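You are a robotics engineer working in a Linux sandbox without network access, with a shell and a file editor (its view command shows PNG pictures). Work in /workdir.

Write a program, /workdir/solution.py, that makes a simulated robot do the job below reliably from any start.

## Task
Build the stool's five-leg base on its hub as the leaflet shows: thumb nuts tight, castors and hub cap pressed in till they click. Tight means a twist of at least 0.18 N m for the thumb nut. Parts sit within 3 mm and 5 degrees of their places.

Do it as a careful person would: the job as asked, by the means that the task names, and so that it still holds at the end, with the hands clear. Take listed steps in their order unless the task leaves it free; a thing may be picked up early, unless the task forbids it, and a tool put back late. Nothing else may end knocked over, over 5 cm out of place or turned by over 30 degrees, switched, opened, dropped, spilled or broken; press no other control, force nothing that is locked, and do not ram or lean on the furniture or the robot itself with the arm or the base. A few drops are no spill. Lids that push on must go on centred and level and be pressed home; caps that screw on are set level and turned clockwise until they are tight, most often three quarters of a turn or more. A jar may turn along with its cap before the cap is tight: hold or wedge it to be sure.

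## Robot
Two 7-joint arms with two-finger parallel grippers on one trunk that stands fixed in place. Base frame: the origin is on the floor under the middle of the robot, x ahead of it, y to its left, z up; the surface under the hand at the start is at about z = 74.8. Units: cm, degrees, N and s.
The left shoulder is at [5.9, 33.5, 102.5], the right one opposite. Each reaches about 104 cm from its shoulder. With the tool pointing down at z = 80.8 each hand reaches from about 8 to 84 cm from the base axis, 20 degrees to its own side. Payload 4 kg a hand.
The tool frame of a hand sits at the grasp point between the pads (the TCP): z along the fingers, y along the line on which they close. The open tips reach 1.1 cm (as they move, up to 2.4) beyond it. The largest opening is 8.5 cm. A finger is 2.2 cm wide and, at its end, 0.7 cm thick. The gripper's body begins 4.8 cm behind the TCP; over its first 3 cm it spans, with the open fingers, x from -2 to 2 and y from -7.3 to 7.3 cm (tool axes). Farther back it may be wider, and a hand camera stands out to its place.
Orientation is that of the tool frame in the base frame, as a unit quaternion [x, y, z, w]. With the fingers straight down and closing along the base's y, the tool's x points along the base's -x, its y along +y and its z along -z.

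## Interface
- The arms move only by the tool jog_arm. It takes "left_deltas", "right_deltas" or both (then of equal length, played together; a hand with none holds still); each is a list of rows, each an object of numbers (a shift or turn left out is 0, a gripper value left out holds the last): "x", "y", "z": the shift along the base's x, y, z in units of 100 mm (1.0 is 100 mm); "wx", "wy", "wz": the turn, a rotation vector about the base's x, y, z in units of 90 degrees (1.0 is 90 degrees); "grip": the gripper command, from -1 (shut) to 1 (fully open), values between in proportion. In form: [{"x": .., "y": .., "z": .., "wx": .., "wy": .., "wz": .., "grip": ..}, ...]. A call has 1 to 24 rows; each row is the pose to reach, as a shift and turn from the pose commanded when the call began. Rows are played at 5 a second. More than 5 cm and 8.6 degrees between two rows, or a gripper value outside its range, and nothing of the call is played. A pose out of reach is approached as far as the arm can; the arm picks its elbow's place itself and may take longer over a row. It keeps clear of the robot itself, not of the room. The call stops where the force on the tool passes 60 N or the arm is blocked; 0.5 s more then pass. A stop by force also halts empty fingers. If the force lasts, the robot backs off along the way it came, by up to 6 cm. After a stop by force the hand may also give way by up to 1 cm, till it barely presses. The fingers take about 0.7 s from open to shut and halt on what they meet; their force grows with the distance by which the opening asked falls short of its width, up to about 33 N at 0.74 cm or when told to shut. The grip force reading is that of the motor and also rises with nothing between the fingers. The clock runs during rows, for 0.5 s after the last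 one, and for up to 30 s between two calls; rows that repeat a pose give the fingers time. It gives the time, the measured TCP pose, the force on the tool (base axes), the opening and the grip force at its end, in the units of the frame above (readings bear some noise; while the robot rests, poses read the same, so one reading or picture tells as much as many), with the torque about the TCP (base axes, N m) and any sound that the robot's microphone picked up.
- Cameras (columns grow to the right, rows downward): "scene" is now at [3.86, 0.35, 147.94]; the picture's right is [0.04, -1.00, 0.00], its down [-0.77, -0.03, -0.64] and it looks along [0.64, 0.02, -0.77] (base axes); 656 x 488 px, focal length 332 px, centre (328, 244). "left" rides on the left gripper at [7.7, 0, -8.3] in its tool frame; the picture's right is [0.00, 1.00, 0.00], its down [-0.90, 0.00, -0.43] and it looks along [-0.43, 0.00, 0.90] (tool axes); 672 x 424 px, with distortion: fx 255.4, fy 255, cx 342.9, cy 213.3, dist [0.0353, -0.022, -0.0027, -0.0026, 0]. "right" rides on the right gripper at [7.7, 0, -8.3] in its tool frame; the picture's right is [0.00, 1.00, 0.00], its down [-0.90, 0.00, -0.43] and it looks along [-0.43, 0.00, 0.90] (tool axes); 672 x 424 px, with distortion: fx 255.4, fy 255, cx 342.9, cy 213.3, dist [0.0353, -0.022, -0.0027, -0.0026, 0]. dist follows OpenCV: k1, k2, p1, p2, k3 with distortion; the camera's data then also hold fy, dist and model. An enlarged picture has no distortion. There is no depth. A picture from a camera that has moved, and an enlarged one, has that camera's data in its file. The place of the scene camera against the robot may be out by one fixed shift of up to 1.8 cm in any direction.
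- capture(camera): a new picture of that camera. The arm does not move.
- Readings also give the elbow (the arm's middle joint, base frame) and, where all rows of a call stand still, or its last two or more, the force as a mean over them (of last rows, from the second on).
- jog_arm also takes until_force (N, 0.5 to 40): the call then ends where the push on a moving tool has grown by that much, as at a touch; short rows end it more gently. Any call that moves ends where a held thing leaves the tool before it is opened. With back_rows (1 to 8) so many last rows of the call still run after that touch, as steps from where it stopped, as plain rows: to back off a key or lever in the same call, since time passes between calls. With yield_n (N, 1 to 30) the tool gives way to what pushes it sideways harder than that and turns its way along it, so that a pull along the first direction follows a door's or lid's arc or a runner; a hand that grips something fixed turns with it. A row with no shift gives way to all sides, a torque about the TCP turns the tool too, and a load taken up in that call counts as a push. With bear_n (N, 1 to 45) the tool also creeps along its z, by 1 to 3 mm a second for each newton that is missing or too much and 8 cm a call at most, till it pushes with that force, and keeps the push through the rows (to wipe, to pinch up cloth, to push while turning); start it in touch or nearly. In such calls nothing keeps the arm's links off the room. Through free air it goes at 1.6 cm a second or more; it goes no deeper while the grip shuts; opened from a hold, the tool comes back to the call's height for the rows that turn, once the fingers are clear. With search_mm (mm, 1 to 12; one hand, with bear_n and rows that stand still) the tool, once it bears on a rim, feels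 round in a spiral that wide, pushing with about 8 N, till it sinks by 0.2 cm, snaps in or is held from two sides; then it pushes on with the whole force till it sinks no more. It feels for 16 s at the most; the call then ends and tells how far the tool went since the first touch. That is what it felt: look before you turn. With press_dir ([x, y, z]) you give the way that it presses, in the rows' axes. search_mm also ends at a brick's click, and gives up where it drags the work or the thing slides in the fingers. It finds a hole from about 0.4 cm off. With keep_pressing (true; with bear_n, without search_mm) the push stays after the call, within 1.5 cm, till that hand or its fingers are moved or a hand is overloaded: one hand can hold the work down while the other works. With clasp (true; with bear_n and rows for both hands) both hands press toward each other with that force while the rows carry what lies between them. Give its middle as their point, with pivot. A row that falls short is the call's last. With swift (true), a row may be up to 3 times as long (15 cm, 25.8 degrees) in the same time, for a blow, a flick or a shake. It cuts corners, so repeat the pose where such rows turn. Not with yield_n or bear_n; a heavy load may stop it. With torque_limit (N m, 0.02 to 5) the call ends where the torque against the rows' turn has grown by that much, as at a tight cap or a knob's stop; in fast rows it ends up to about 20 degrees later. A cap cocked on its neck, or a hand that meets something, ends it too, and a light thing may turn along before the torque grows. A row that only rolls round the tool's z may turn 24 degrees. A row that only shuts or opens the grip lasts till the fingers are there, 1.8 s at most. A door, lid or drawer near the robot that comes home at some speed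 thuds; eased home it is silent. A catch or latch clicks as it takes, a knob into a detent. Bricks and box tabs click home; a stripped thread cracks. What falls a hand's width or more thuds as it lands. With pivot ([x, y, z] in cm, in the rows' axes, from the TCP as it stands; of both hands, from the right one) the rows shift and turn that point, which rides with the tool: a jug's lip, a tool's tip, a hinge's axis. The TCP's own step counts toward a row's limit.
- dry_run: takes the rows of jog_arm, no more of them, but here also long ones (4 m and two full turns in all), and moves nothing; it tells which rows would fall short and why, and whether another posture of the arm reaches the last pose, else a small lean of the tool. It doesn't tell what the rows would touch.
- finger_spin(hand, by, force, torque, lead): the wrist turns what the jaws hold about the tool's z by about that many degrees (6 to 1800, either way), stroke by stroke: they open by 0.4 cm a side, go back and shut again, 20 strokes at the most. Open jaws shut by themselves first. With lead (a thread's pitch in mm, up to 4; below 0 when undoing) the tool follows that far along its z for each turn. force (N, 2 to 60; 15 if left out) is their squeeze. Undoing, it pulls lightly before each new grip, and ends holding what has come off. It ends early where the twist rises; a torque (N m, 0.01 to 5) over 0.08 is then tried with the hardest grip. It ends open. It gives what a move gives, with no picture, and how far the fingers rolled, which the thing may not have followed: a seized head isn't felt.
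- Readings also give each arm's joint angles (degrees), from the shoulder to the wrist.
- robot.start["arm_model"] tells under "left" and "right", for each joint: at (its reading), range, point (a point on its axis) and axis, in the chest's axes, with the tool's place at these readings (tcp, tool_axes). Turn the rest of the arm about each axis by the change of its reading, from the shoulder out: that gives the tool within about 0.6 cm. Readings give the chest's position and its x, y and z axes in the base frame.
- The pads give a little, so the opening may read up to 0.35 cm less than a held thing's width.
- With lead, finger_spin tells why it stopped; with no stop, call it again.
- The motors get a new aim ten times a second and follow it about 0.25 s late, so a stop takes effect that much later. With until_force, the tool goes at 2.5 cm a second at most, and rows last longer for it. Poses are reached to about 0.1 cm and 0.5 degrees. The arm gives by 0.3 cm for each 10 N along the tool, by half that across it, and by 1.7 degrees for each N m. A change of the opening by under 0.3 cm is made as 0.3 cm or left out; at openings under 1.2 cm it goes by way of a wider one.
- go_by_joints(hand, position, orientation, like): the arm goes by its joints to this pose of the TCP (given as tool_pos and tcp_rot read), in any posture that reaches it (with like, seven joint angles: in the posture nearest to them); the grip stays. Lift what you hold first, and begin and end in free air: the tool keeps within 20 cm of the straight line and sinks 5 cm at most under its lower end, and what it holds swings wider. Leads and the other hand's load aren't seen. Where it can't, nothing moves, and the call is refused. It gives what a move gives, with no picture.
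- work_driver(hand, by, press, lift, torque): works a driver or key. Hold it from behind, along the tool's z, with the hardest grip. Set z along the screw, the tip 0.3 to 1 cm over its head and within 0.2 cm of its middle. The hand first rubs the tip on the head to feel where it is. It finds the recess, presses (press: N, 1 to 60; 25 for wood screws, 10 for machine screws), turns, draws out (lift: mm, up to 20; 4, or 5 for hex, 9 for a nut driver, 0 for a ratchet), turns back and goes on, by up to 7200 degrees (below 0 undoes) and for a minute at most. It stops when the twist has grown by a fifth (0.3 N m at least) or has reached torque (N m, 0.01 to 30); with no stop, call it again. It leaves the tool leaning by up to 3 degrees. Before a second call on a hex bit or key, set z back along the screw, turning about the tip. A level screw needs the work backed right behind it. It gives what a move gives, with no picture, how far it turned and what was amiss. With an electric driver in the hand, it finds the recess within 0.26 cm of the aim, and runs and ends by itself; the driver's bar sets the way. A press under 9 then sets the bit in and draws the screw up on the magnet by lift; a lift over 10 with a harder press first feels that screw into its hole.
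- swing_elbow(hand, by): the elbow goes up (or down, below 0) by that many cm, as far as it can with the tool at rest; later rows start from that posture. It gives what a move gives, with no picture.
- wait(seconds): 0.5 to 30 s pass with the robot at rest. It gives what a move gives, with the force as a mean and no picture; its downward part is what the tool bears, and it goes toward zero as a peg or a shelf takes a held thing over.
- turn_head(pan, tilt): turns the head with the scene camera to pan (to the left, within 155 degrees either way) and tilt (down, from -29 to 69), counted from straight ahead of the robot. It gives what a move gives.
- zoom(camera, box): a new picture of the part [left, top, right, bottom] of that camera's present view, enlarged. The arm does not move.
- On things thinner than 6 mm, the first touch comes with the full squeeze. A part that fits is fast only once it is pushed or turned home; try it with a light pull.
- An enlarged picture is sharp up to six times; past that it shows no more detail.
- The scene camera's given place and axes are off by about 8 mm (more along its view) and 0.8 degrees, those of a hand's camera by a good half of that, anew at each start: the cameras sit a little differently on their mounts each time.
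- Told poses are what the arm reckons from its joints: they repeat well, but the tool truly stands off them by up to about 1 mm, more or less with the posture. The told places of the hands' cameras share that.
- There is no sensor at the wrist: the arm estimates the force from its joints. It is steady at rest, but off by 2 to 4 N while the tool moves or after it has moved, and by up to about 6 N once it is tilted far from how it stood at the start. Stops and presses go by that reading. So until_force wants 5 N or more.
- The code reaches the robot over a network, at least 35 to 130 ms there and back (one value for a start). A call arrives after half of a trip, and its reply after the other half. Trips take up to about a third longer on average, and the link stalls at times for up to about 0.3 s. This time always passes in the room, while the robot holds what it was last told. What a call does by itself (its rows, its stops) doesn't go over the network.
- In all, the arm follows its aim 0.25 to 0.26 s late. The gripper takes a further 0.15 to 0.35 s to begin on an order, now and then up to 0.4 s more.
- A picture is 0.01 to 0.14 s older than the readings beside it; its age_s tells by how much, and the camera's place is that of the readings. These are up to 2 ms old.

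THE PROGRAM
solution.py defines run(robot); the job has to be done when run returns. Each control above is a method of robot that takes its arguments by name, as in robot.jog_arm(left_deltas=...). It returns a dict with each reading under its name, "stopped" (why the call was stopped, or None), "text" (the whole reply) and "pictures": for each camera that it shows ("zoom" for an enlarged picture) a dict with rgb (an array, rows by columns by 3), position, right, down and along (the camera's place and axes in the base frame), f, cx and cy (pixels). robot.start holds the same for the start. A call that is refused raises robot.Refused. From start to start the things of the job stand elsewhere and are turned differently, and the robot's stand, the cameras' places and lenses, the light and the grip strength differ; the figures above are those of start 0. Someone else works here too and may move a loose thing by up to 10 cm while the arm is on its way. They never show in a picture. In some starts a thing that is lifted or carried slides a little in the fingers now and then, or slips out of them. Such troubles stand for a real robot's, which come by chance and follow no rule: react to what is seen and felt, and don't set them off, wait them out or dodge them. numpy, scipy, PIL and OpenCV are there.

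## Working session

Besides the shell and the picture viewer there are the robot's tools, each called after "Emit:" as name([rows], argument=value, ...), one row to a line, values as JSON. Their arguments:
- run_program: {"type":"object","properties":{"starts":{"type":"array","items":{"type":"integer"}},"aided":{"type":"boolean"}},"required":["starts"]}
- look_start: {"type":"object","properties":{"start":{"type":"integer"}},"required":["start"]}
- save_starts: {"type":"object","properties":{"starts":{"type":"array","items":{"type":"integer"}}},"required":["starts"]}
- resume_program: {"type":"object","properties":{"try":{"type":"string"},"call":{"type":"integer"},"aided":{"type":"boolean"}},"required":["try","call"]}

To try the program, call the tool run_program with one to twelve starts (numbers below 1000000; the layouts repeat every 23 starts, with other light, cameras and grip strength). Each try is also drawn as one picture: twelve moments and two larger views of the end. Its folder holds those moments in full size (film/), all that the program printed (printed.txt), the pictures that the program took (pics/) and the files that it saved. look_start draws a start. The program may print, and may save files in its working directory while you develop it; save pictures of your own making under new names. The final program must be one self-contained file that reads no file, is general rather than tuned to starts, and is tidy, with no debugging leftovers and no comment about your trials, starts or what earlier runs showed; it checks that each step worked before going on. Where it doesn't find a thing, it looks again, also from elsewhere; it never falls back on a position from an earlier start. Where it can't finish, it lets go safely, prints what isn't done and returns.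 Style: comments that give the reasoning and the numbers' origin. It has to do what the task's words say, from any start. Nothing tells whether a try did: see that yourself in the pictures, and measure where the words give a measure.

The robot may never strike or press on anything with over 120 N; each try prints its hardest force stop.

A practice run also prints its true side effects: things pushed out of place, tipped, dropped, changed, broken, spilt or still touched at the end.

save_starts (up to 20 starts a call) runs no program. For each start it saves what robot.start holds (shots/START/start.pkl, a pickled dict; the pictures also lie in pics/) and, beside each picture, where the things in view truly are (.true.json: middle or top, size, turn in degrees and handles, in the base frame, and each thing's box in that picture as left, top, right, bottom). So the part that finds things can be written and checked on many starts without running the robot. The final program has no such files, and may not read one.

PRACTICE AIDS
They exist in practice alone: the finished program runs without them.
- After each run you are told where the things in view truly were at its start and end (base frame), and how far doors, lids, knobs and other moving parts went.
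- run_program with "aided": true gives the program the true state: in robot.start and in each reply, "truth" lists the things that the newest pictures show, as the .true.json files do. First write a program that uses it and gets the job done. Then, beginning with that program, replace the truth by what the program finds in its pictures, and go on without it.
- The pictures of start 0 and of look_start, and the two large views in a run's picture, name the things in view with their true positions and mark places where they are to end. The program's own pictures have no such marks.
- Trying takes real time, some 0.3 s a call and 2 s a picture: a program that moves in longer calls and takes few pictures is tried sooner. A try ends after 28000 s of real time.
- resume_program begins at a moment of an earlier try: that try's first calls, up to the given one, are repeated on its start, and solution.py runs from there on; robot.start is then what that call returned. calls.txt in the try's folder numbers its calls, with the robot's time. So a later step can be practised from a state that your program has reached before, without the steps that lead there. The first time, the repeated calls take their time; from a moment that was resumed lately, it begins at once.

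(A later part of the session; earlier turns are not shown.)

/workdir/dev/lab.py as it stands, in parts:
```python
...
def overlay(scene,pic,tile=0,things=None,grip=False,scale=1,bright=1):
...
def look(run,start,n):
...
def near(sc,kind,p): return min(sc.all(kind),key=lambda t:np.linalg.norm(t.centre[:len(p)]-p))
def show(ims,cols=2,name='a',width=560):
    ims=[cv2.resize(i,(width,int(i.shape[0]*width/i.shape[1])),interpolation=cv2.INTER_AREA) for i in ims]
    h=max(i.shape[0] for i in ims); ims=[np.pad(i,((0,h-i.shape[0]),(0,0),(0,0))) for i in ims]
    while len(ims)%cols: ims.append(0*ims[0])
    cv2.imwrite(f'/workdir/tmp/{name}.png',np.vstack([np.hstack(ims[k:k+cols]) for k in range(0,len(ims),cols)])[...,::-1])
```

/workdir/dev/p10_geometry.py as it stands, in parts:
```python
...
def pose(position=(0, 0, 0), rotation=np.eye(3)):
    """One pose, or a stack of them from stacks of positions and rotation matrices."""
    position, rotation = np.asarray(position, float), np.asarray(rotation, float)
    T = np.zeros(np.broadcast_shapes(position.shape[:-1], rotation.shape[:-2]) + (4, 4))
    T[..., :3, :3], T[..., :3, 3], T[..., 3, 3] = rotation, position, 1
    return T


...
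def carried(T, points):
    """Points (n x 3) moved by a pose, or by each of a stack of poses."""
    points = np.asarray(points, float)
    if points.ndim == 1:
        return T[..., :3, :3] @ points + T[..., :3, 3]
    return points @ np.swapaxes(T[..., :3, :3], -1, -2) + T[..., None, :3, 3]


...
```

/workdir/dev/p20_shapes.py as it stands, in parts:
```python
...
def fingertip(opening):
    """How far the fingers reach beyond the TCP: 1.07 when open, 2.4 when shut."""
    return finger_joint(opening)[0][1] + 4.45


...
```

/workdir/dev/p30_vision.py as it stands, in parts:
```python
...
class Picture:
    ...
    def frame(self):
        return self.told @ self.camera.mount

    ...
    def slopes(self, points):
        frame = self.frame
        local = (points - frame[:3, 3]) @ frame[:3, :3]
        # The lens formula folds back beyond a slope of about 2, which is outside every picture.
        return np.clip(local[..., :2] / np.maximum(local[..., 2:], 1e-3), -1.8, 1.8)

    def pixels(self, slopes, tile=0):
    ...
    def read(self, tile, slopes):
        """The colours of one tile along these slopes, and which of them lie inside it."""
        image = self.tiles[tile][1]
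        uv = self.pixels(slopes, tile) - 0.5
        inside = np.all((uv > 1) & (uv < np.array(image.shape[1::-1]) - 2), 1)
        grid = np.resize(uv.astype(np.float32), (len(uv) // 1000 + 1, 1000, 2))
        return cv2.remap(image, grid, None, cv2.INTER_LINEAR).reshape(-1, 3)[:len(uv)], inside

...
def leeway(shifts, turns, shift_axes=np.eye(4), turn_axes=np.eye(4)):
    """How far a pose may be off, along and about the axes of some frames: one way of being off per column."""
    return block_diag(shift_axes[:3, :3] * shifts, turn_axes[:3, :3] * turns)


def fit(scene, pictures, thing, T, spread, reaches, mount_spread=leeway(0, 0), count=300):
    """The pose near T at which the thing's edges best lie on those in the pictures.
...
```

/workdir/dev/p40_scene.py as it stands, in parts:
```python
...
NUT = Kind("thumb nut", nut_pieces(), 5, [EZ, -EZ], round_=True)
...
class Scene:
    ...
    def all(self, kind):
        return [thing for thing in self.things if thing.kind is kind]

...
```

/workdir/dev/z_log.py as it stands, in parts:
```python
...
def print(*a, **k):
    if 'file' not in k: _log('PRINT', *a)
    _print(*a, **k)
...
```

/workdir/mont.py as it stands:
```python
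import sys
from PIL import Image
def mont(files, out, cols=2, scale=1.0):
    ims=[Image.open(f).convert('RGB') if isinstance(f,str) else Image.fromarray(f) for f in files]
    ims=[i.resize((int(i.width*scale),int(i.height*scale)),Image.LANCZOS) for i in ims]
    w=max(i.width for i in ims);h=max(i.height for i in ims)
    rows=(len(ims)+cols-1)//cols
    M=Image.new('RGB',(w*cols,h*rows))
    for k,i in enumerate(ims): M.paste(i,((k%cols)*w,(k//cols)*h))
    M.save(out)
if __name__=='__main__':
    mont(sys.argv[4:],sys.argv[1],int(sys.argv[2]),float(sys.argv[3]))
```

Emit:
run_program(starts=[0,1,2,3,5,6,8,9], aided=true)

```text
start 0: the program ran to its end; ended at 2615 s after 1059 calls; force stops 0; side effects: none; picture: runs/013_start0/film.png
truly, at the start (base frame, cm): stool leg middle [46.6, 23.7, 75.2], turned 179.0 degrees; stool leg middle [35.6, 41.8, 75.2], turned -84.0 degrees; stool leg middle [48.9, 37.1, 75.2], turned -82.0 degrees; stool leg middle [56.9, 41.2, 75.2], turned -83.0 degrees; stool leg middle [74.1, 36.5, 75.2], turned 31.0 degrees; clamp ring middle [41.1, -34.4, 76.2], turned -70.0 degrees; thumb nut middle [70.1, -2.1, 75.2], turned 72.0 degrees; stool castor middle [62.6, -10.0, 76.2], turned 124.0 degrees; thumb nut middle [54.3, -30.2, 76.0], turned 26.0 degrees; stool castor middle [48.6, -15.0, 76.4], turned 178.0 degrees; thumb nut middle [56.9, -35.8, 76.0], turned -86.0 degrees; stool castor middle [56.6, 11.8, 77.4], turned -139.0 degrees; thumb nut middle [80.4, -31.5, 75.2], turned 94.0 degrees; stool castor middle [56.6, -19.3, 78.1], turned -90.0 degrees; thumb nut middle [60.1, -43.9, 75.1], turned -52.0 degrees; stool castor middle [72.7, -22.9, 76.2], turned 70.0 degrees
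truly, at the end (base frame, cm): stool leg middle [40.7, -2.2, 78.8], turned -144.0 degrees; stool leg middle [53.5, -6.4, 78.8], turned -72.0 degrees; stool leg middle [40.8, 11.2, 78.8], turned 144.0 degrees; stool leg middle [53.6, 15.4, 78.8], turned 72.0 degrees; stool leg middle [61.5, 4.5, 78.8], turned 0.0 degrees; clamp ring middle [50.1, 4.5, 80.6], turned -162.0 degrees; thumb nut middle [45.8, 7.6, 81.6], turned -68.0 degrees; stool castor middle [34.2, 16.0, 81.4], turned 144.0 degrees; thumb nut middle [51.6, -0.4, 81.6], turned 26.0 degrees; stool castor middle [34.2, -7.0, 81.4], turned -143.0 degrees; thumb nut middle [45.8, 1.4, 81.6], turned -93.0 degrees; stool castor middle [69.6, 4.5, 81.4], turned 0.0 degrees; thumb nut middle [55.2, 4.5, 81.6], turned 85.0 degrees; stool castor middle [56.0, -14.1, 81.4], turned -72.0 degrees; thumb nut middle [51.6, 9.4, 81.6], turned 147.0 degrees; stool castor middle [56.1, 23.1, 81.4], turned 72.0 degrees
a part slipped out of the fingers
a part slipped out of the fingers
the castor doesn't go in; it goes back to be taken anew
the castor doesn't go in; it goes back to be taken anew
there is no way to go on with the castor
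The base is built.

start 1: the program ran to its end; ended at 1677 s after 704 calls; force stops 0; side effects: none; picture: runs/013_start1/film.png
truly, at the start (base frame, cm): stool leg middle [36.2, 25.6, 75.2], turned 51.0 degrees; stool leg middle [39.8, 10.2, 75.2], turned -160.0 degrees; stool leg middle [47.9, 27.2, 75.2], turned -77.0 degrees; stool leg middle [66.0, 8.0, 75.2], turned 106.0 degrees; stool leg middle [63.6, 24.9, 75.2], turned 17.0 degrees; clamp ring middle [44.9, -43.4, 76.2], turned -63.0 degrees; thumb nut middle [68.1, -47.1, 76.0], turned 22.0 degrees; stool castor middle [41.2, -3.2, 77.4], turned -58.0 degrees; thumb nut middle [43.9, -21.3, 75.2], turned 49.0 degrees; stool castor middle [69.7, -7.7, 77.0], turned 138.0 degrees; thumb nut middle [55.3, -59.3, 75.2], turned -46.0 degrees; stool castor middle [46.4, -14.8, 77.4], turned -165.0 degrees; thumb nut middle [58.9, -49.0, 76.0], turned 99.0 degrees; stool castor middle [56.2, 2.5, 77.4], turned -119.0 degrees; thumb nut middle [38.7, -26.9, 76.0], turned -121.0 degrees; stool castor middle [59.6, -8.8, 77.4], turned -153.0 degrees
truly, at the end (base frame, cm): stool leg middle [40.8, 1.2, 78.8], turned 144.0 degrees; stool leg middle [53.6, -16.4, 78.8], turned -72.0 degrees; stool leg middle [40.7, -12.3, 78.8], turned -144.0 degrees; stool leg middle [53.6, 5.5, 78.8], turned 72.0 degrees; stool leg middle [61.4, -5.4, 78.8], turned 0.0 degrees; clamp ring middle [50.0, -5.5, 80.6], turned -17.0 degrees; thumb nut middle [55.2, -5.5, 81.6], turned 73.0 degrees; stool castor middle [55.9, 31.3, 76.2], turned 10.0 degrees; thumb nut middle [45.8, -8.5, 81.6], turned 55.0 degrees; stool castor middle [78.8, 28.9, 76.2], turned -144.0 degrees; thumb nut middle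 [55.3, -59.3, 75.2], turned -46.0 degrees; stool castor middle [63.5, -56.2, 76.2], turned 170.0 degrees; thumb nut middle [58.9, -49.0, 76.0], turned 99.0 degrees; stool castor middle [71.6, 18.9, 76.2], turned -176.0 degrees; thumb nut middle [51.6, -10.4, 81.6], turned -127.0 degrees; stool castor middle [73.7, -36.3, 76.2], turned -31.0 degrees
the thumb nut doesn't go in; it goes back to be taken anew
the right arm fell short of a pose; it goes back to be taken anew
a part slipped out of the fingers
the right arm fell short of a pose; it goes back to be taken anew
the right arm fell short of a pose
the right arm fell short of a pose; it goes back to be taken anew
the right arm fell short of a pose
the right arm fell short of a pose; it goes back to be taken anew
the right arm fell short of a pose
the left arm fell short of a pose; it goes back to be taken anew
the left arm fell short of a pose
the left arm fell short of a pose; it goes back to be taken anew
the left arm fell short of a pose
the left arm fell short of a pose; it goes back to be taken anew
the left arm fell short of a pose
the left arm fell short of a pose; it goes back to be taken anew
the left arm fell short of a pose
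the left arm fell short of a pose; it goes back to be taken anew
the left arm fell short of a pose

start 2: the program ran to its end; ended at 2482 s after 968 calls; force stops 0; side effects: none; picture: runs/013_start2/film.png
truly, at the start (base frame, cm): stool leg middle [31.6, 47.7, 75.2], turned 83.0 degrees; stool leg middle [34.0, 23.8, 75.2], turned -95.0 degrees; stool leg middle [45.4, 33.0, 75.2], turned -89.0 degrees; stool leg middle [51.7, 26.9, 75.2], turned -86.0 degrees; stool leg middle [68.1, 30.1, 75.2], turned 67.0 degrees; clamp ring middle [36.2, -38.0, 76.2], turned -70.0 degrees; thumb nut middle [34.8, -14.8, 75.2], turned 36.0 degrees; stool castor middle [41.0, -10.8, 77.4], turned -96.0 degrees; thumb nut middle [38.1, -19.8, 75.2], turned 109.0 degrees; stool castor middle [48.4, -12.1, 77.4], turned 79.0 degrees; thumb nut middle [58.4, -30.1, 76.0], turned 93.0 degrees; stool castor middle [63.8, -14.7, 76.2], turned 23.0 degrees; thumb nut middle [79.6, -39.8, 75.2], turned -77.0 degrees; stool castor middle [55.0, -20.8, 76.8], turned -122.0 degrees; thumb nut middle [73.3, -29.6, 75.2], turned 78.0 degrees; stool castor middle [55.9, -1.1, 77.4], turned -55.0 degrees
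truly, at the end (base frame, cm): stool leg middle [56.5, -0.4, 78.8], turned 0.0 degrees; stool leg middle [35.7, 6.3, 78.8], turned 144.0 degrees; stool leg middle [35.7, -7.3, 78.8], turned -144.0 degrees; stool leg middle [48.6, 10.5, 78.8], turned 72.0 degrees; stool leg middle [48.6, -11.5, 78.8], turned -72.0 degrees; clamp ring middle [45.0, -0.4, 80.6], turned -90.0 degrees; thumb nut middle [46.6, 4.5, 81.6], turned -120.0 degrees; stool castor middle [64.6, -0.4, 81.4], turned 0.0 degrees; thumb nut middle [40.8, -3.5, 81.6], turned 2.0 degrees; stool castor middle [29.1, -12.0, 81.4], turned -146.0 degrees; thumb nut middle [46.6, -5.4, 81.6], turned 24.0 degrees; stool castor middle [51.1, 18.2, 81.4], turned 73.0 degrees; thumb nut middle [50.2, -0.5, 81.6], turned 104.0 degrees; stool castor middle [29.2, 11.1, 81.4], turned 144.0 degrees; thumb nut middle [40.8, 2.6, 81.6], turned -155.0 degrees; stool castor middle [51.0, -19.2, 81.4], turned -72.0 degrees
a part slipped out of the fingers
the castor doesn't go in; it goes back to be taken anew
The base is built.

start 3: the program ran to its end; ended at 2568 s after 859 calls; force stops 0; side effects: none; picture: runs/013_start3/film.png
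truly, at the start (base frame, cm): stool leg middle [37.3, 27.7, 75.2], turned 92.0 degrees; stool leg middle [43.5, 33.4, 75.2], turned -86.0 degrees; stool leg middle [64.9, 46.6, 75.2], turned 104.0 degrees; stool leg middle [56.6, 28.9, 75.2], turned -35.0 degrees; stool leg middle [73.5, 34.0, 75.2], turned -90.0 degrees; clamp ring middle [42.2, -34.1, 76.2], turned -70.0 degrees; thumb nut middle [69.2, -30.2, 76.0], turned -108.0 degrees; stool castor middle [34.8, -15.6, 76.8], turned -127.0 degrees; thumb nut middle [68.4, -39.5, 76.0], turned 102.0 degrees; stool castor middle [41.5, 1.4, 77.4], turned -42.0 degrees; thumb nut middle [72.2, 3.5, 75.2], turned 101.0 degrees; stool castor middle [43.6, 10.8, 77.4], turned -78.0 degrees; thumb nut middle [81.1, -21.3, 75.2], turned -130.0 degrees; stool castor middle [65.1, -11.0, 76.2], turned -20.0 degrees; thumb nut middle [72.6, -16.4, 75.2], turned 81.0 degrees; stool castor middle [47.6, -9.9, 77.4], turned -124.0 degrees
truly, at the end (base frame, cm): stool leg middle [40.8, -2.2, 78.8], turned -144.0 degrees; stool leg middle [40.8, 11.2, 78.8], turned 144.0 degrees; stool leg middle [53.5, -6.4, 78.8], turned -72.0 degrees; stool leg middle [61.5, 4.5, 78.8], turned 0.0 degrees; stool leg middle [53.6, 15.4, 78.8], turned 72.0 degrees; clamp ring middle [50.1, 4.5, 80.6], turned -18.0 degrees; thumb nut middle [45.8, 7.6, 81.6], turned -30.0 degrees; stool castor middle [48.7, -46.2, 76.2], turned -31.0 degrees; thumb nut middle [55.2, 4.5, 81.6], turned 112.0 degrees; stool castor middle [37.7, -21.2, 78.6], turned -43.0 degrees; thumb nut middle [51.6, -0.4, 81.6], turned 4.0 degrees; stool castor middle [68.6, 18.9, 76.2], turned 177.0 degrees; thumb nut middle [51.6, 9.4, 81.6], turned -151.0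 degrees; stool castor middle [65.1, -11.0, 76.2], turned -20.0 degrees; thumb nut middle [45.8, 1.4, 81.6], turned -63.0 degrees; stool castor middle [47.6, -9.9, 77.4], turned -124.0 degrees
a part slipped out of the fingers
the thumb nut doesn't go in; it goes back to be taken anew
the thumb nut doesn't sit in the fingers as it should; it goes back to be taken anew
the right arm fell short of a pose; it goes back to be taken anew
a part slipped out of the fingers
the right arm fell short of a pose; it goes back to be taken anew
the right arm fell short of a pose
the right arm fell short of a pose; it goes back to be taken anew
the right arm fell short of a pose
the right arm fell short of a pose; it goes back to be taken anew
the right arm fell short of a pose
there is no way to go on with the thumb nut
there is no way to go on with the thumb nut
there is no way to go on with the thumb nut
there is no way to go on with the thumb nut
there is no way to go on with the thumb nut
there is no way to go on with the thumb nut
there is no way to go on with the thumb nut
there is no way to go on with the thumb nut
there is no way to go on with the thumb nut
there is no way to go on with the thumb nut
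there is no way to go on with the thumb nut

start 5: the program ran to its end; ended at 1437 s after 693 calls; force stops 0; side effects: none; picture: runs/013_start5/film.png
truly, at the start (base frame, cm): stool leg middle [46.9, 26.8, 75.2], turned -100.0 degrees; stool leg middle [53.5, 32.3, 75.2], turned -88.0 degrees; stool leg middle [61.6, 31.3, 75.2], turned -94.0 degrees; stool leg middle [67.6, 27.3, 75.2], turned -93.0 degrees; stool leg middle [87.5, 25.6, 75.2], turned -7.0 degrees; clamp ring middle [52.1, -39.1, 76.2], turned -69.0 degrees; thumb nut middle [67.0, -35.4, 76.0], turned 28.0 degrees; stool castor middle [44.8, -15.4, 76.5], turned 104.0 degrees; thumb nut middle [48.7, -22.1, 76.0], turned -167.0 degrees; stool castor middle [46.6, -3.5, 77.4], turned -180.0 degrees; thumb nut middle [66.2, -30.1, 76.0], turned 57.0 degrees; stool castor middle [58.9, -20.1, 76.2], turned -150.0 degrees; thumb nut middle [76.5, -16.6, 75.2], turned 117.0 degrees; stool castor middle [62.1, -8.9, 77.4], turned 68.0 degrees; thumb nut middle [68.4, -49.2, 75.2], turned -84.0 degrees; stool castor middle [82.1, -24.0, 76.2], turned 117.0 degrees
truly, at the end (base frame, cm): stool leg middle [50.7, 6.3, 78.8], turned 144.0 degrees; stool leg middle [71.5, -0.5, 78.8], turned 0.0 degrees; stool leg middle [50.8, -7.2, 78.8], turned -144.0 degrees; stool leg middle [63.6, 10.4, 78.8], turned 72.0 degrees; stool leg middle [63.6, -11.4, 78.8], turned -72.0 degrees; clamp ring middle [60.0, -0.5, 80.6], turned -162.0 degrees; thumb nut middle [61.6, -5.4, 81.6], turned -43.0 degrees; stool castor middle [68.1, -24.4, 78.2], turned -45.0 degrees; thumb nut middle [58.7, -49.0, 75.1], turned 46.0 degrees; stool castor middle [76.3, 16.2, 76.2],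 turned -151.0 degrees; thumb nut middle [65.8, -41.3, 76.1], turned 10.0 degrees; stool castor middle [76.4, 33.8, 76.2], turned -150.0 degrees; thumb nut middle [73.8, -16.2, 75.2], turned 130.0 degrees; stool castor middle [46.5, -51.2, 76.2], turned 0.0 degrees; thumb nut middle [68.6, -48.5, 75.3], turned 171.0 degrees; stool castor middle [82.1, -24.0, 76.2], turned 117.0 degrees
the right arm fell short of a pose; it goes back to be taken anew
the right arm fell short of a pose
the thumb nut doesn't sit in the fingers as it should; it goes back to be taken anew
the thumb nut doesn't go in; it goes back to be taken anew
the right arm fell short of a pose
the thumb nut doesn't go in; it goes back to be taken anew
the thumb nut doesn't go in; it goes back to be taken anew
the right arm fell short of a pose
the right arm fell short of a pose; it goes back to be taken anew
the right arm fell short of a pose
the castor doesn't go in; it goes back to be taken anew

start 6: the program ran to its end; ended at 1504 s after 675 calls; force stops 0; side effects: none; picture: runs/013_start6/film.png
truly, at the start (base frame, cm): stool leg middle [31.3, 25.7, 75.2], turned -91.0 degrees; stool leg middle [38.3, 31.8, 75.2], turned -77.0 degrees; stool leg middle [45.2, 34.6, 75.2], turned -93.0 degrees; stool leg middle [59.1, 32.3, 75.2], turned 102.0 degrees; stool leg middle [61.9, 13.6, 75.2], turned -105.0 degrees; clamp ring middle [36.9, -38.6, 76.2], turned -69.0 degrees; thumb nut middle [61.0, -18.1, 75.2], turned 68.0 degrees; stool castor middle [54.6, -11.5, 77.4], turned 76.0 degrees; thumb nut middle [67.4, -23.0, 75.2], turned -162.0 degrees; stool castor middle [29.1, -16.4, 76.2], turned -45.0 degrees; thumb nut middle [64.9, -9.4, 75.2], turned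 -79.0 degrees; stool castor middle [51.9, -49.7, 76.2], turned 155.0 degrees; thumb nut middle [80.1, -24.5, 75.2], turned 16.0 degrees; stool castor middle [43.4, -12.3, 77.4], turned 111.0 degrees; thumb nut middle [79.6, -31.4, 75.2], turned -123.0 degrees; stool castor middle [42.2, -20.2, 76.2], turned -134.0 degrees
truly, at the end (base frame, cm): stool leg middle [35.7, 6.3, 78.8], turned 144.0 degrees; stool leg middle [48.5, -11.5, 78.8], turned -72.0 degrees; stool leg middle [48.5, 10.4, 78.8], turned 72.0 degrees; stool leg middle [56.5, -0.5, 78.8], turned 0.0 degrees; stool leg middle [35.8, -7.2, 78.8], turned -144.0 degrees; clamp ring middle [44.9, -0.5, 80.6], turned -18.0 degrees; thumb nut middle [46.6, -5.4, 82.2], turned -5.0 degrees; stool castor middle [68.9, -31.1, 76.2], turned 0.0 degrees; thumb nut middle [65.4, -19.4, 75.3], turned 130.0 degrees; stool castor middle [61.5, -51.1, 76.2], turned -30.0 degrees; thumb nut middle [50.2, -0.5, 81.6], turned -97.0 degrees; stool castor middle [51.9, -49.7, 76.2], turned 155.0 degrees; thumb nut middle [80.1, -24.5, 75.2], turned 16.0 degrees; stool castor middle [76.3, -39.1, 76.2], turned -25.0 degrees; thumb nut middle [40.8, -3.5, 81.6], turned -93.0 degrees; stool castor middle [69.2, -46.1, 76.2], turned -29.0 degrees
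a part slipped out of the fingers
the right arm fell short of a pose; it goes back to be taken anew
the right arm fell short of a pose
the right arm fell short of a pose; it goes back to be taken anew
the right arm fell short of a pose
the right arm fell short of a pose; it goes back to be taken anew
the right arm fell short of a pose
the right arm fell short of a pose; it goes back to be taken anew
the right arm fell short of a pose
the right arm fell short of a pose; it goes back to be taken anew
the right arm fell short of a pose
the thumb nut doesn't go in; it goes back to be taken anew
the thumb nut doesn't go in; it goes back to be taken anew
a part slipped out of the fingers
a part slipped out of the fingers

start 8: the program ran to its end; ended at 2175 s after 813 calls; force stops 0; side effects: none; picture: runs/013_start8/film.png
truly, at the start (base frame, cm): stool leg middle [37.2, 29.9, 75.2], turned -85.0 degrees; stool leg middle [44.1, 36.0, 75.2], turned -93.0 degrees; stool leg middle [55.0, 37.2, 75.2], turned -86.0 degrees; stool leg middle [62.6, 37.2, 75.2], turned -87.0 degrees; stool leg middle [64.4, 21.1, 75.2], turned 23.0 degrees; clamp ring middle [41.3, -35.2, 76.2], turned -65.0 degrees; thumb nut middle [43.5, -53.4, 75.2], turned -93.0 degrees; stool castor middle [49.2, -14.1, 77.4], turned -59.0 degrees; thumb nut middle [37.6, -16.7, 75.2], turned 84.0 degrees; stool castor middle [66.9, -12.4, 76.8], turned 57.0 degrees; thumb nut middle [62.8, -31.3, 76.0], turned -127.0 degrees; stool castor middle [41.2, -4.2, 77.4], turned 14.0 degrees; thumb nut middle [54.4, -50.0, 75.2], turned 100.0 degrees; stool castor middle [55.9, -30.6, 77.0], turned -176.0 degrees; thumb nut middle [73.0, -0.7, 75.2], turned 115.0 degrees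; stool castor middle [61.6, 0.3, 77.4], turned -73.0 degrees
truly, at the end (base frame, cm): stool leg middle [53.6, 10.3, 78.8], turned 72.0 degrees; stool leg middle [40.7, 6.3, 78.8], turned 144.0 degrees; stool leg middle [40.8, -7.2, 78.8], turned -144.0 degrees; stool leg middle [53.6, -11.5, 78.8], turned -72.0 degrees; stool leg middle [61.5, -0.5, 78.8], turned 0.0 degrees; clamp ring middle [49.9, -0.4, 80.6], turned -18.0 degrees; thumb nut middle [45.8, -3.5, 81.6], turned 79.0 degrees; stool castor middle [38.2, -25.4, 78.6], turned -15.0 degrees; thumb nut middle [53.1, -35.5, 76.0], turned -114.0 degrees; stool castor middle [66.9, -12.4, 76.8], turned 57.0 degrees; thumb nut middle [51.6, -5.4, 81.6], turned 169.0 degrees; stool castor middle [51.2, 23.5, 76.2], turned -6.0 degrees; thumb nut middle [55.2, -0.5, 81.6], turned -174.0 degrees; stool castor middle [55.9, -30.6, 77.0], turned -176.0 degrees; thumb nut middle [51.6, 4.5, 81.6], turned 45.0 degrees; stool castor middle [68.7, 13.8, 76.2], turned -180.0 degrees
a part slipped out of the fingers
the thumb nut doesn't go in; it goes back to be taken anew
the thumb nut doesn't sit in the fingers as it should; it goes back to be taken anew
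the thumb nut doesn't go in; it goes back to be taken anew
the thumb nut doesn't go in; it goes back to be taken anew
the thumb nut doesn't sit in the fingers as it should; it goes back to be taken anew
a part slipped out of the fingers
a part slipped out of the fingers

start 9: the program ran to its end; ended at 1516 s after 685 calls; force stops 0; side effects: none; picture: runs/013_start9/film.png
truly, at the start (base frame, cm): stool leg middle [38.9, 22.8, 75.2], turned -84.0 degrees; stool leg middle [45.2, 28.8, 75.2], turned 89.0 degrees; stool leg middle [53.2, 30.6, 75.2], turned -96.0 degrees; stool leg middle [64.7, 37.0, 75.2], turned -62.0 degrees; stool leg middle [74.4, 29.2, 75.2], turned 84.0 degrees; clamp ring middle [46.2, -38.0, 76.2], turned -70.0 degrees; thumb nut middle [84.2, -32.7, 75.2], turned -9.0 degrees; stool castor middle [44.4, -23.7, 78.1], turned -41.0 degrees; thumb nut middle [75.6, -18.0, 75.2], turned -25.0 degrees; stool castor middle [64.7, -10.6, 77.4], turned 87.0 degrees; thumb nut middle [67.3, -17.9, 75.2], turned 111.0 degrees; stool castor middle [79.5, -46.4, 76.2], turned 38.0 degrees; thumb nut middle [60.6, -28.3, 76.0], turned -98.0 degrees; stool castor middle [54.6, -9.1, 77.4], turned 52.0 degrees; thumb nut middle [68.7, -39.2, 76.0], turned 141.0 degrees; stool castor middle [66.3, -1.2, 77.4], turned 51.0 degrees
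truly, at the end (base frame, cm): stool leg middle [45.8, -7.2, 78.8], turned -145.0 degrees; stool leg middle [45.7, 6.3, 78.8], turned 144.0 degrees; stool leg middle [58.6, 10.4, 78.8], turned 72.0 degrees; stool leg middle [66.5, -0.5, 78.8], turned 0.0 degrees; stool leg middle [58.6, -11.5, 78.8], turned -72.0 degrees; clamp ring middle [55.0, -0.5, 80.6], turned -18.0 degrees; thumb nut middle [84.2, -32.7, 75.2], turned -9.0 degrees; stool castor middle [47.8, -23.8, 78.6], turned 136.0 degrees; thumb nut middle [75.6, -18.0, 75.2], turned -25.0 degrees; stool castor middle [53.9, -51.3, 76.2], turned 150.0 degrees; thumb nut middle [56.6, -5.4, 81.6], turned 77.0 degrees; stool castor middle [79.5, -46.4, 76.2], turned 38.0 degrees; thumb nut middle [50.8, -3.5, 81.6], turned -163.0 degrees; stool castor middle [63.5, 23.7, 76.2], turned 168.0 degrees; thumb nut middle [68.7, -39.2, 76.0], turned 141.0 degrees; stool castor middle [73.8, 13.6, 76.2], turned -27.0 degrees
the left arm fell short of a pose; it goes back to be taken anew
the leg doesn't sit in the fingers as it should
a part slipped out of the fingers
the right arm fell short of a pose; it goes back to be taken anew
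the right arm fell short of a pose
the right arm fell short of a pose; it goes back to be taken anew
the right arm fell short of a pose
the thumb nut doesn't go in; it goes back to be taken anew
the thumb nut doesn't go in; it goes back to be taken anew
the right arm fell short of a pose; it goes back to be taken anew
the right arm fell short of a pose
the right arm fell short of a pose; it goes back to be taken anew
a part slipped out of the fingers
the left arm fell short of a pose; it goes back to be taken anew
the left arm fell short of a pose
a part slipped out of the fingers
the left arm fell short of a pose; it goes back to be taken anew
a part slipped out of the fingers
the left arm fell short of a pose; it goes back to be taken anew
the left arm fell short of a pose
a part slipped out of the fingers
```

```bash
cd /workdir; tail -qn1 runs/013_start*/log.txt; cat > ev.sh <<'EOF'
#!/bin/bash
# ev.sh run start [from] [lines]: events from call number on, shortened
f=$(printf "runs/%03d_start%s/log.txt" $1 $2)
awk -v a=${3:-0} '{n=substr($1,2)+0} n>=a' $f | sed -E 's/ t[0-9]+ +/ /; s/thumb nut/nut/g; s/\[ +/[/g; s/ +/ /g; s/; the commanded pose.*//; s/the twist at the wrist rose to the torque asked for/TIGHT/; s/0\.0+\b/0/g; s/-?0\. /0 /g' | head -${4:-40} | cut -c1-${5:-190}
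EOF
chmod +x ev.sh; n=$(grep -m1 "TRANSFER.*nut.*hub" runs/013_start1/log.txt | cut -d' ' -f1 | tr -d '#'); ./ev.sh 13 1 $n 75
```

```text
#1059 t2615 end real 1870 s
#704 t1677 end real 1091 s
#968 t2482 end real 1669 s
#859 t2539 end real 1753 s
#693 t1437 end real 1086 s
#675 t1503 end real 972 s
#813 t2174 end real 1505 s
#685 t1515 end real 1076 s
#364 TRANSFER right nut[43.9 -21.4 75.3]/0 e0.74 -> hub[46. -9. 80.] c-1.0 w2.6+2.0 lean 0/0
#373 in hand [0.11 -0.02 -0.01 0.01 -1.02 0 ] goal [0.04 -0.03 0 ] true[0 0.12 -0.07]/1
#376 lower True [0.01 -0.02 0.6 -0.23 0.02 -0.11] F [-0.7, 1.4, 0.1]
#377 spin 860 None
#378 spin 720 None
#379 spin 579.0 TIGHT
#382 sits True e0.80 [0.06 0.04 0.23] 0.6 true[-0.02 0.17 -0.09]/0
#382 inspect right nut[56.1 -38.9 76.1]/0 e0.83 -> hub[52. -11. 80.] c0.3 w2.6+2.0 lean 0/0
#387 TRANSFER right nut[56.2 -39.1 76.5]/0 e0.78 -> hub[52. -11. 80.] c-1.2 w2.6+2.0 lean 0/0
#395 in hand [-0.04 0.02 0.13 -0.05 0.36 0 ] goal [-0.04 0.01 0.01] true[-0.17 0.06 -0.39]/1
#399 stopped stopped in row 1 (right hand): it sank and bears again, or is held from two sides
#400 lower False [0.08 0.17 0.88 -0.65 0.15 -0.11] F [-1.1, -0.5, -0.4]
#403 in hand [0.01 0 0.1 0.01 -0.77 0 ] goal [-0.02 0 0.01] true[-0.09 0.11 -0.35]/1
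#407 stopped stopped in row 1 (right hand): it sank and bears again, or is held from two sides
#408 lower False [0.07 0.17 0.8 -0.38 0.18 0.81] F [-1.9, 0.5, -0.9]
#411 in hand [0.01 -0.03 -0.01 -0.01 -0.76 0 ] goal [-0.04 -0.01 0.01] true[-0.08 0.15 -0.33]/1
#416 lower False [0.07 0.17 0.78 0.02 -0.21 0 ] F [-1.3, 0.4, 3.2]
#417 PRINT the nut doesn't go in; it goes back to be taken anew
#420 in hand [-0.03 -0.08 0.21 -0.81 -2.46 -0.08] goal [0 0 0.] true[-0.1 0.2 -0.3]/1
#423 lower True [0.01 0.04 -0.18 -0.16 -0.04 0.1 ] F [-1.4, 0.1, 3.7]
#427 TRANSFER right nut[56.2 -39.1 76.1]/0 e0.75 -> hub[52. -11. 80.] c-1.2 w2.6+2.0 lean 0/0
#437 in hand [0.03 0.02 -0.17 -0.02 -0.71 0 ] goal [0 -0.04 -0.01] true[0.03 0.07 -0.18]/1
#440 lower True [-0.02 0.07 0.72 -0.15 0.11 -0.1 ] F [-1.1, 0.8, 0]
#441 spin 940 None
#442 spin 720 None
#443 spin 502.0 TIGHT
#446 sits True e0.79 [0.02 -0.07 0.21] 0.5 true[0 0.16 -0.08]/0
#446 inspect right nut[68. -47.2 76.1]/0 e0.87 -> hub[55. -6. 80.] c0.4 w2.6+2.0 lean 0/0
#447 short row 11, 12 (row 11: joint 7 at its end (1 is at the shoulder); short by 2.1 cm and 73.0 degrees; another posture of the arm reaches the last pose)
#448 inspect right nut[68. -47.2 76.1]/0 e0.87 -> hub[55. -6. 80.] c0.4 w2.6+2.0 lean 0/0
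#449 short row 9, 10, 11, 12 (row 9: joint 7 at its end (1 is at the shoulder); short by 1.2 cm and 59.0 degrees; another posture of the arm reaches the last pose)
#450 inspect right nut[68. -47.2 76.1]/0 e0.87 -> hub[55. -6. 80.] c0.4 w2.6+2.0 lean 0/0
#455 TRANSFER right nut[68. -47.2 76.1]/0 e0.71 -> hub[55. -6. 80.] c-1.1 w2.6+2.0 lean 0/0
#464 in hand [0.05 0 0.01 -0.1 0.14 0 ] goal [-0.03 0 0 ] true[0 0.07 -0.19]/1
#467 lower True [0 0 0.67 0.12 0.28 0 ] F [-1.4, 1.6, 0.1]
#468 spin 900 None
#469 spin 900 None
#470 spin 373.0 TIGHT
#473 sits False e0.77 [0.13 -0.07 0.27] 0.8 true[0.04 0.09 -0.09]/0
#473 TRANSFER right nut[55.4 -5.6 82.1]/0 e0.75 -> hub[55. -6. 80.] c-1.5 w2.6+2.0 lean 0/0
#481 PRINT the right arm fell short of a pose; it goes back to be taken anew
#482 stopped stopped in row 4 (right hand): the held thing left the tool
#482 PRINT a part slipped out of the fingers
#483 look everywhere; missing []
#492 table 20 ['hub[51.5 -5.6 77.9]/0 e0.14', 'kit[51.5 -38.5 75.7]/0 e0.39', 'leaflet[85. -7.2 87.3]/0 e0.49']
#492 inspect right nut[55.4 -5.6 82.1]/0 e0.75 -> hub[55. -6. 80.] c0.8 w2.6+2.0 lean 0/0
#498 TRANSFER right nut[55.2 -5.6 81.7]/0 e0.76 -> hub[55. -6. 80.] c-1.5 w2.6+2.0 lean 0/0
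#505 PRINT the right arm fell short of a pose; it goes back to be taken anew
#506 stopped stopped in row 16 (right hand): the arm was blocked
#506 PRINT the right arm fell short of a pose
#509 look everywhere; missing []
#518 table 20 ['hub[51.5 -5.6 77.9]/0 e0.14', 'kit[51.5 -38.5 75.7]/0 e0.39', 'leaflet[85. -7.2 87.3]/0 e0.49']
#518 inspect right nut[55.2 -5.6 81.7]/0 e0.76 -> hub[55. -6. 80.] c0.8 w2.6+2.0 lean 0/0
#524 TRANSFER right nut[55.2 -5.6 81.7]/0 e0.74 -> hub[55. -6. 80.] c-1.5 w2.6+2.0 lean 0/0
#531 PRINT the right arm fell short of a pose; it goes back to be taken anew
#532 stopped stopped in row 1 (right hand): the arm was blocked
#532 PRINT the right arm fell short of a pose
#535 look everywhere; missing []
#544 table 20 ['hub[51.5 -5.6 77.9]/0 e0.14', 'kit[51.5 -38.5 75.7]/0 e0.39', 'leaflet[85. -7.2 87.3]/0 e0.49']
#544 inspect right nut[55.2 -5.6 81.7]/0 e0.74 -> hub[55. -6. 80.] c0.8 w2.6+2.0 lean 0/0
#550 TRANSFER right nut[55.2 -5.6 81.7]/0 e0.75 -> hub[55. -6. 80.] c-1.5 w2.6+2.0 lean 0/0
#556 PRINT the right arm fell short of a pose; it goes back to be taken anew
#557 stopped stopped in row 1 (right hand): the arm was blocked
#557 PRINT the right arm fell short of a pose
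#560 look everywhere; missing []
#569 table 20 ['hub[51.5 -5.6 77.9]/0 e0.14', 'kit[51.5 -38.5 75.7]/0 e0.39', 'leaflet[85. -7.2 87.3]/0 e0.49']
#569 inspect left nut[55.2 -5.6 81.7]/0 e0.75 -> hub[55. -6. 80.] c0.8 w2.6+2.0 lean 0/0
#575 TRANSFER left nut[55.2 -5.6 81.7]/0 e0.71 -> hub[55. -6. 80.] c-1.5 w2.6+2.0 lean 0/0
#581 PRINT the left arm fell short of a pose; it goes back to be taken anew
#582 stopped stopped in row 23 (left hand): the arm was blocked
#582 PRINT the left arm fell short of a pose
#585 look everywhere; missing []
#594 table 20 ['hub[51.5 -5.6 77.9]/0 e0.14', 'kit[51.5 -38.5 75.7]/0 e0.39', 'leaflet[85. -7.2 87.3]/0 e0.49']
#594 inspect left nut[55.2 -5.6 81.7]/0 e0.71 -> hub[55. -6. 80.] c0.8 w2.6+2.0 lean 0/0
#600 TRANSFER left nut[55.2 -5.7 82.1]/0 e0.78 -> hub[55. -6. 80.] c-1.5 w2.6+2.0 lean 0/0
```

```bash
cd /workdir; for s in 3 5 6 8 9; do echo "== $s"; n=$(grep -m1 "TRANSFER.*nut.*hub" runs/013_start$s/log.txt | cut -d' ' -f1 | tr -d '#'); ./ev.sh 13 $s $n 400 150 | grep -v -E "inspect|table|look every|spin [0-9]* None|it sank and" | awk '/PRINT.*fell short/{k++} k<1' | head -34; done
```

```text
== 3
#313 TRANSFER right nut[56.3 -28.7 76. ]/0 e0.75 -> hub[52. 0 80.] c-1.2 w2.6+2.0 lean 0/0
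#322 in hand [0.05 -0.01 -0.04 0.02 -0.09 0 ] goal [0 -0.01 0 ] true[-0.1 0.14 -0.06]/0
#325 lower True [-0.05 -0.03 0.7 -0.03 0.07 -0.1 ] F [-0.3, -0.8, 0]
#328 spin 630 TIGHT
#331 sits False e0.79 [0.11 -0.02 0.29] 0.6 true[-0.1 0.09 -0.01]/0
#331 TRANSFER right nut[51.9 -0.5 82. ]/0 e0.78 -> hub[52. 0 80.] c-1.5 w2.6+2.0 lean 0/0
#339 stopped stopped in row 6 (right hand): the held thing left the tool
#339 PRINT a part slipped out of the fingers
#349 refresh 0s new nut[55.8 -0.5 76.4]/0 e0.39; gone nut[51.9 -0.5 82. ]
#354 refresh 0s new nut[69.4 -30.2 76. ]/0 e0.76; gone nut[70.1 -30.6 75.2]
#354 TRANSFER right nut[69.4 -30.2 76. ]/0 e0.76 -> hub[52. 0 80.] c-1.2 w2.6+2.0 lean 0/0
#363 in hand [-0.04 -0.02 0 -0.01 0.31 0 ] goal [0.04 -0.02 0 ] true[-0.12 0.01 -0.04]/1
#367 lower False [0.24 0.33 2.42 -0.04 0.08 0.14] F [-0.5, 1.4, 2.9]
#370 in hand [0.02 -0.01 -0.01 0 -0.17 0 ] goal [0.03 -0.02 -0.01] true[-0.06 0.06 -0.03]/0
#374 lower False [0.61 0.14 2.4 1.06 -0.11 -0.58] F [1.5, 1.7, 4.4]
#377 in hand [0.02 0.01 -0.06 0.02 -0.27 0 ] goal [0.02 -0.02 0 ] true[-0.08 0.06 -0.06]/1
#381 lower False [0.56 0.03 2.16 0.8 0.06 -0.5 ] F [1.1, 0.8, 4.0]
#382 PRINT the nut doesn't go in; it goes back to be taken anew
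#385 in hand [-0.05 0.02 -0.31 0.03 -1.31 0 ] goal [0 0 0.] true[-0.17 0.06 -0.02]/1
#388 lower True [0.03 0 0.01 -0.2 -0.19 0 ] F [-2.1, -1.2, 4.7]
#392 TRANSFER right nut[69.3 -30.2 76. ]/0 e0.76 -> hub[52. 0 80.] c-1.2 w2.6+2.0 lean 0/0
#402 in hand [-0.03 0.04 -0.05 0 0.62 0 ] goal [-0.05 -0.06 0 ] true[-0.13 0.06 -0.11]/1
#406 lower False [0.13 -0.28 2.46 0.57 -0.25 0.09] F [1.5, 0.6, 3.7]
#409 in hand [-0.01 -0.01 0.01 -0.02 0.1 0 ] goal [-0.05 -0.05 -0.01] true[-0.17 0.05 -0.08]/1
#413 lower False [0.47 0.28 1.17 0.61 0.22 0.25] F [-2.4, 2.2, 2.4]
#416 PRINT the nut doesn't sit in the fingers as it should; it goes back to be taken anew
#419 in hand [-0.27 0.02 -1.27 0.07 -1.42 0.01] goal [0 0 0.] true[-0.15 0 -0.21]/0
#422 lower True [-0.05 0.01 0.13 0.11 -0.12 -0.42] F [-1.7, -0.7, 5.5]
#426 TRANSFER right nut[69.3 -30.2 76. ]/0 e0.76 -> hub[52. 0 80.] c-1.2 w2.6+2.0 lean 0/0
#436 in hand [-0.06 0.04 -0.1 0.09 0.52 0 ] goal [-0.05 -0.03 -0.01] true[-0.02 0.07 -0.1 ]/0
#440 lower False [-0.05 -0.31 2.48 0.06 -0.34 -0.35] F [1.1, 1.3, 3.6]
#443 in hand [-0.02 0.01 -0.01 0.06 0.69 -0.01] goal [-0.07 -0.02 -0.01] true[-0.07 0.01 -0.09]/1
#447 lower False [0.18 0.38 1.19 -0.17 0 -0.51] F [-2.7, -3.1, 3.7]
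#450 in hand [0.27 0.11 1.23 1.31 -0.97 -0.3 ] goal [-0.03 0 0 ] true[0.1 -0.2 -0.64]/0
== 5
#349 TRANSFER right nut[67.1 -35.4 76.1]/0 e0.73 -> hub[62. -5. 80.] c-1.2 w2.6+2.0 lean 0/0
#358 in hand [0 0.03 -0.23 0.04 -0.97 0 ] goal [0.01 -0.06 -0.01] true[-0.08 -0.02 -0.24]/0
#363 lower False [0.02 0.11 0.76 1.11 -0.38 -0.48] F [-0.9, -0.5, 1.5]
#366 in hand [0.07 -0.01 0.01 0.01 -0.67 0 ] goal [0 -0.04 0.01] true[-0.16 0.01 -0.25]/1
#369 lower True [0.01 0.12 0.72 -0.22 0.05 -0.11] F [2.1, -1.0, 0.3]
#372 spin 543.0 TIGHT
#375 sits False e0.79 [0.13 -0.01 0.27] 0.3 true[-0.01 0.08 -0.08]/0
#375 TRANSFER right nut[61.8 -5.5 82.1]/0 e0.78 -> hub[62. -5. 80.] c-1.5 w2.6+2.0 lean 0/0
== 6
#297 TRANSFER right nut[64.8 -9.5 75.3]/0 e0.75 -> hub[50 -1. 80.] c-1.3 w2.6+2.0 lean 0/0
#306 in hand [0.05 -0.04 -0.06 -0.08 -0.4 0 ] goal [0 0.04 0.01] true[0.19 0.08 -0.18]/0
#309 lower True [-0.01 0.02 0.71 -0.06 0.03 0 ] F [1.2, -0.4, 0.8]
#312 spin 296.0 TIGHT
#315 sits True e0.79 [0.12 -0.05 0.26] 0.9 true[0.15 0.06 -0.08]/0
#320 TRANSFER right nut[60.9 -18.2 75.3]/0 e0.76 -> hub[46. -6. 80.] c-1.3 w2.6+2.0 lean 0/0
#329 in hand [0.31 0.08 -0.13 0.66 -1.8 0.05] goal [-0.04 0.03 0.01] true[0.08 0.04 -0.27]/0
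#334 lower False [0.01 0.13 0.81 -0.43 -0.22 0.47] F [-0.4, -0.3, 1.2]
#337 in hand [0 -0.01 0.03 -0.03 -0.14 -0.01] goal [-0.03 0.03 0 ] true[0.02 0.07 -0.23]/0
#342 lower False [-0.05 0.16 0.77 1.19 0.38 -0.69] F [-0.5, -0.5, 1.3]
#345 in hand [0.06 0 -0.02 0 -0.82 -0.02] goal [-0.02 0.01 0.02] true[0.04 0.02 -0.27]/0
#348 PRINT a part slipped out of the fingers
#358 refresh 0s new nut[50.5 -6.1 76.5]/0 e0.41; gone nut[46.6 -5.4 82.5]
#363 TRANSFER right nut[67.2 -23.1 75.3]/0 e0.74 -> hub[46. -6. 80.] c-1.2 w2.6+2.0 lean 0/0
== 8
#323 TRANSFER right nut[43.8 18.8 75.2]/0 e0.73 -> hub[52. 4. 80.] c-1.3 w2.6+2.0 lean 0/0
#332 in hand [-0.04 -0.06 -0.04 0.03 0.27 0 ] goal [0 0 0.] true[-0.05 0.1 -0.05]/1
#335 lower True [0 0.07 0.67 0.17 0.02 -0.36] F [0.1, -0.2, -0.2]
#338 spin 373.0 TIGHT
#341 sits True e0.81 [0.1 0.04 0.2 ] 0.7 true[-0.01 0.1 -0.04]/0
#346 TRANSFER right nut[62.8 -31.5 76. ]/0 e0.75 -> hub[52. -5. 80.] c-1.2 w2.6+2.0 lean 0/0
#355 in hand [0.11 -0.02 -0.02 -0.01 0.11 0 ] goal [-0.03 -0.01 0 ] true[-0.02 0.06 -0.08]/1
#358 lower True [0.03 0.06 0.65 0.22 0.06 0 ] F [-0.1, -1.5, 0.8]
#361 spin 502.0 TIGHT
#364 sits False e0.80 [0.04 -0.09 0.29] 0.1 true[0.01 0.11 -0.03]/0
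#364 TRANSFER right nut[51.7 -5.5 81.6]/0 e0.77 -> hub[52. -5. 80.] c-1.3 w2.6+2.0 lean 0/0
#372 stopped stopped in row 4 (right hand): the held thing left the tool
#372 PRINT a part slipped out of the fingers
#382 refresh 0s new nut[55.6 -6. 76.4]/0 e0.40; gone nut[51.7 -5.5 81.6]
#387 TRANSFER right nut[53.8 -38.7 76. ]/0 e0.77 -> hub[52. -5. 80.] c-1.2 w2.6+2.0 lean 0/0
#397 in hand [0.02 -0.04 0.02 -0.07 0.03 0 ] goal [0 0 -0.01] true[-0.05 0.08 -0.04]/0
#401 lower False [-0.06 0.4 2.18 -0.19 0.05 -0.25] F [2.0, -1.0, 7.0]
#404 in hand [-0.05 0.01 -0.22 0.05 -0.09 0 ] goal [-0.03 -0.01 -0.01] true[-0.09 0.09 -0.04]/0
#408 lower False [-0.04 0.39 2.24 -0.08 -0.16 0.25] F [0.9, -0.6, 4.5]
#411 in hand [-0.04 -0.01 -0.24 -0.01 -0.2 0 ] goal [-0.02 0 -0.01] true[-0.05 0.08 -0.09]/2
#415 lower False [0 0.34 2.3 -0.31 0.05 0 ] F [2.2, -0.2, 7.6]
#416 PRINT the nut doesn't go in; it goes back to be taken anew
#420 in hand [0.06 0 -0.75 0.02 -4.01 0 ] goal [0 0 0.] true[-0.09 0.23 -0.18]/3
#423 lower True [-0.04 -0.01 0.21 0.19 -0.11 0.09] F [-0.7, -1.4, 1.1]
#427 TRANSFER right nut[53.7 -38.7 76. ]/0 e0.75 -> hub[52. -5. 80.] c-1.2 w2.6+2.0 lean 0/0
#437 in hand [0.23 -0.11 0.54 -1.29 2.83 -0.22] goal [0.02 -0.01 0.01] true[-0.02 -0.03 0.63]/42
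#441 lower False [-0.91 -1.43 1.35 -0.22 -0.2 -1.09] F [0.1, 1.0, 4.9]
#444 PRINT the nut doesn't sit in the fingers as it should; it goes back to be taken anew
#447 in hand [0.09 -0.03 0.98 -0.61 -1.43 -0.03] goal [0 0 0.] true[-0.21 -0.37 1.24]/54
#450 lower True [-0.03 -0.01 -0.33 0.22 -0.29 0 ] F [-0.6, -0.5, -0.1]
#454 refresh 0s new nut[53.1 -35.8 76.4]/180 e0.80; gone nut[53.7 -38.7 76. ]
#459 TRANSFER right nut[54.5 -50.1 75.2]/0 e0.74 -> hub[52. -5. 80.] c-1.1 w2.6+2.0 lean 0/0
#468 in hand [0.02 -0.02 -0.05 -0.03 -0.19 0 ] goal [0.04 0.02 0.01] true[-0.05 0.04 -0.04]/0
#472 lower False [-0.38 0.07 2.37 -0.44 -0.13 0.11] F [-0.1, -1.5, 3.0]
== 9
#365 TRANSFER right nut[67.2 -17.9 75.3]/0 e0.74 -> hub[57. -5. 80.] c-1.3 w2.6+2.0 lean 0/0
#366 short row 11 (row 11: joint 7 at its end (1 is at the shoulder); short by 0.2 cm and 31.0 degrees; another posture of the arm reaches the last po
#367 TRANSFER right nut[67.2 -17.9 75.3]/0 e0.74 -> hub[57. -5. 80.] c-1.3 w2.6+2.0 lean 0/0
#376 in hand [0 0.02 -0.06 -0.1 0.15 0 ] goal [0.01 0.04 0 ] true[-0.02 -0.02 -0.11]/1
#379 lower True [0.04 -0.02 0.71 -0.04 -0.18 0 ] F [0.1, -1.0, 1.2]
#382 spin 630 TIGHT
#385 sits False e0.81 [0.06 -0.12 0.28] 0.7 true[0.03 -0.06 -0.05]/0
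#385 TRANSFER right nut[56.7 -5.5 82.1]/0 e0.81 -> hub[57. -5. 80.] c-1.5 w2.6+2.0 lean 0/0
```

```bash
cd /workdir; cat > tmp/a.py <<'EOF'
exec(open('/workdir/dev/lab.py').read())
ims=[]
for s,n in ((1,387),(1,473),(1,395),(8,341)):
    sc,pic,d=look(13,s,n)
    axis=pic.eye+pic.frame[:3,2]*20
    c=carried(d['tool'],(0,0,8 if n!=395 else 0))
    t=min(sc.all(NUT),key=lambda t:np.linalg.norm(t.centre-c))
    if n==395: t=near(sc,NUT,(56.2,-39.1)); t.pose=pose(carried(d['tool'],(0,0,1.85+.53-fingertip(2.6))))
    T=fit(sc,[pic],t,t.pose,leeway((.4,.4,.02),2),(.6,.4,.25,.15,.1)); t.pose=T
    tr=min([x for x in d['truth'] if 'nut' in x['name']],key=lambda x:np.linalg.norm(t.centre-x['centre']))
    T[2,3]=tr['centre'][2]-1.2+.05
    T=fit(sc,[pic],t,T,leeway((.4,.4,.0),2),(.6,.4,.25,.15,.1)); t.pose=T
    print(t.centre,tr)
    u=pic.pixels(pic.slopes(t.centre),1)*2; im=overlay(sc,pic,1,[t],scale=2); x,y=u.astype(int); h=230
    im=np.pad(im,((h,h),(h,h),(0,0))); ims.append(im[y:y+2*h,x:x+2*h])
show(ims,4,width=400)
EOF
python tmp/a.py
```

```text
[ 56.1  -39.01  76.05] {'name': 'thumb nut', 'centre': [56.2, -38.7, 76.0], 'size': [2.6, 2.5, 2.4], 'yaw': -179.0, 'tilt': 0, 'foot_top_z': [74.8, 77.2]}
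[55.21 -5.63 81.65] {'name': 'thumb nut', 'centre': [55.2, -5.5, 81.6], 'size': [2.6, 2.5, 2.4], 'yaw': -52.0, 'tilt': 0, 'foot_top_z': [80.4, 82.8]}
[ 51.34 -10.59  83.25] {'name': 'thumb nut', 'centre': [51.4, -10.5, 83.2], 'size': [2.6, 2.5, 2.4], 'yaw': -125.0, 'tilt': 1, 'foot_top_z': [82.0, 84.4]}
[51.64  4.43 81.65] {'name': 'thumb nut', 'centre': [51.6, 4.5, 81.6], 'size': [2.6, 2.5, 2.4], 'yaw': 45.0, 'tilt': 0, 'foot_top_z': [80.4, 82.8]}
```

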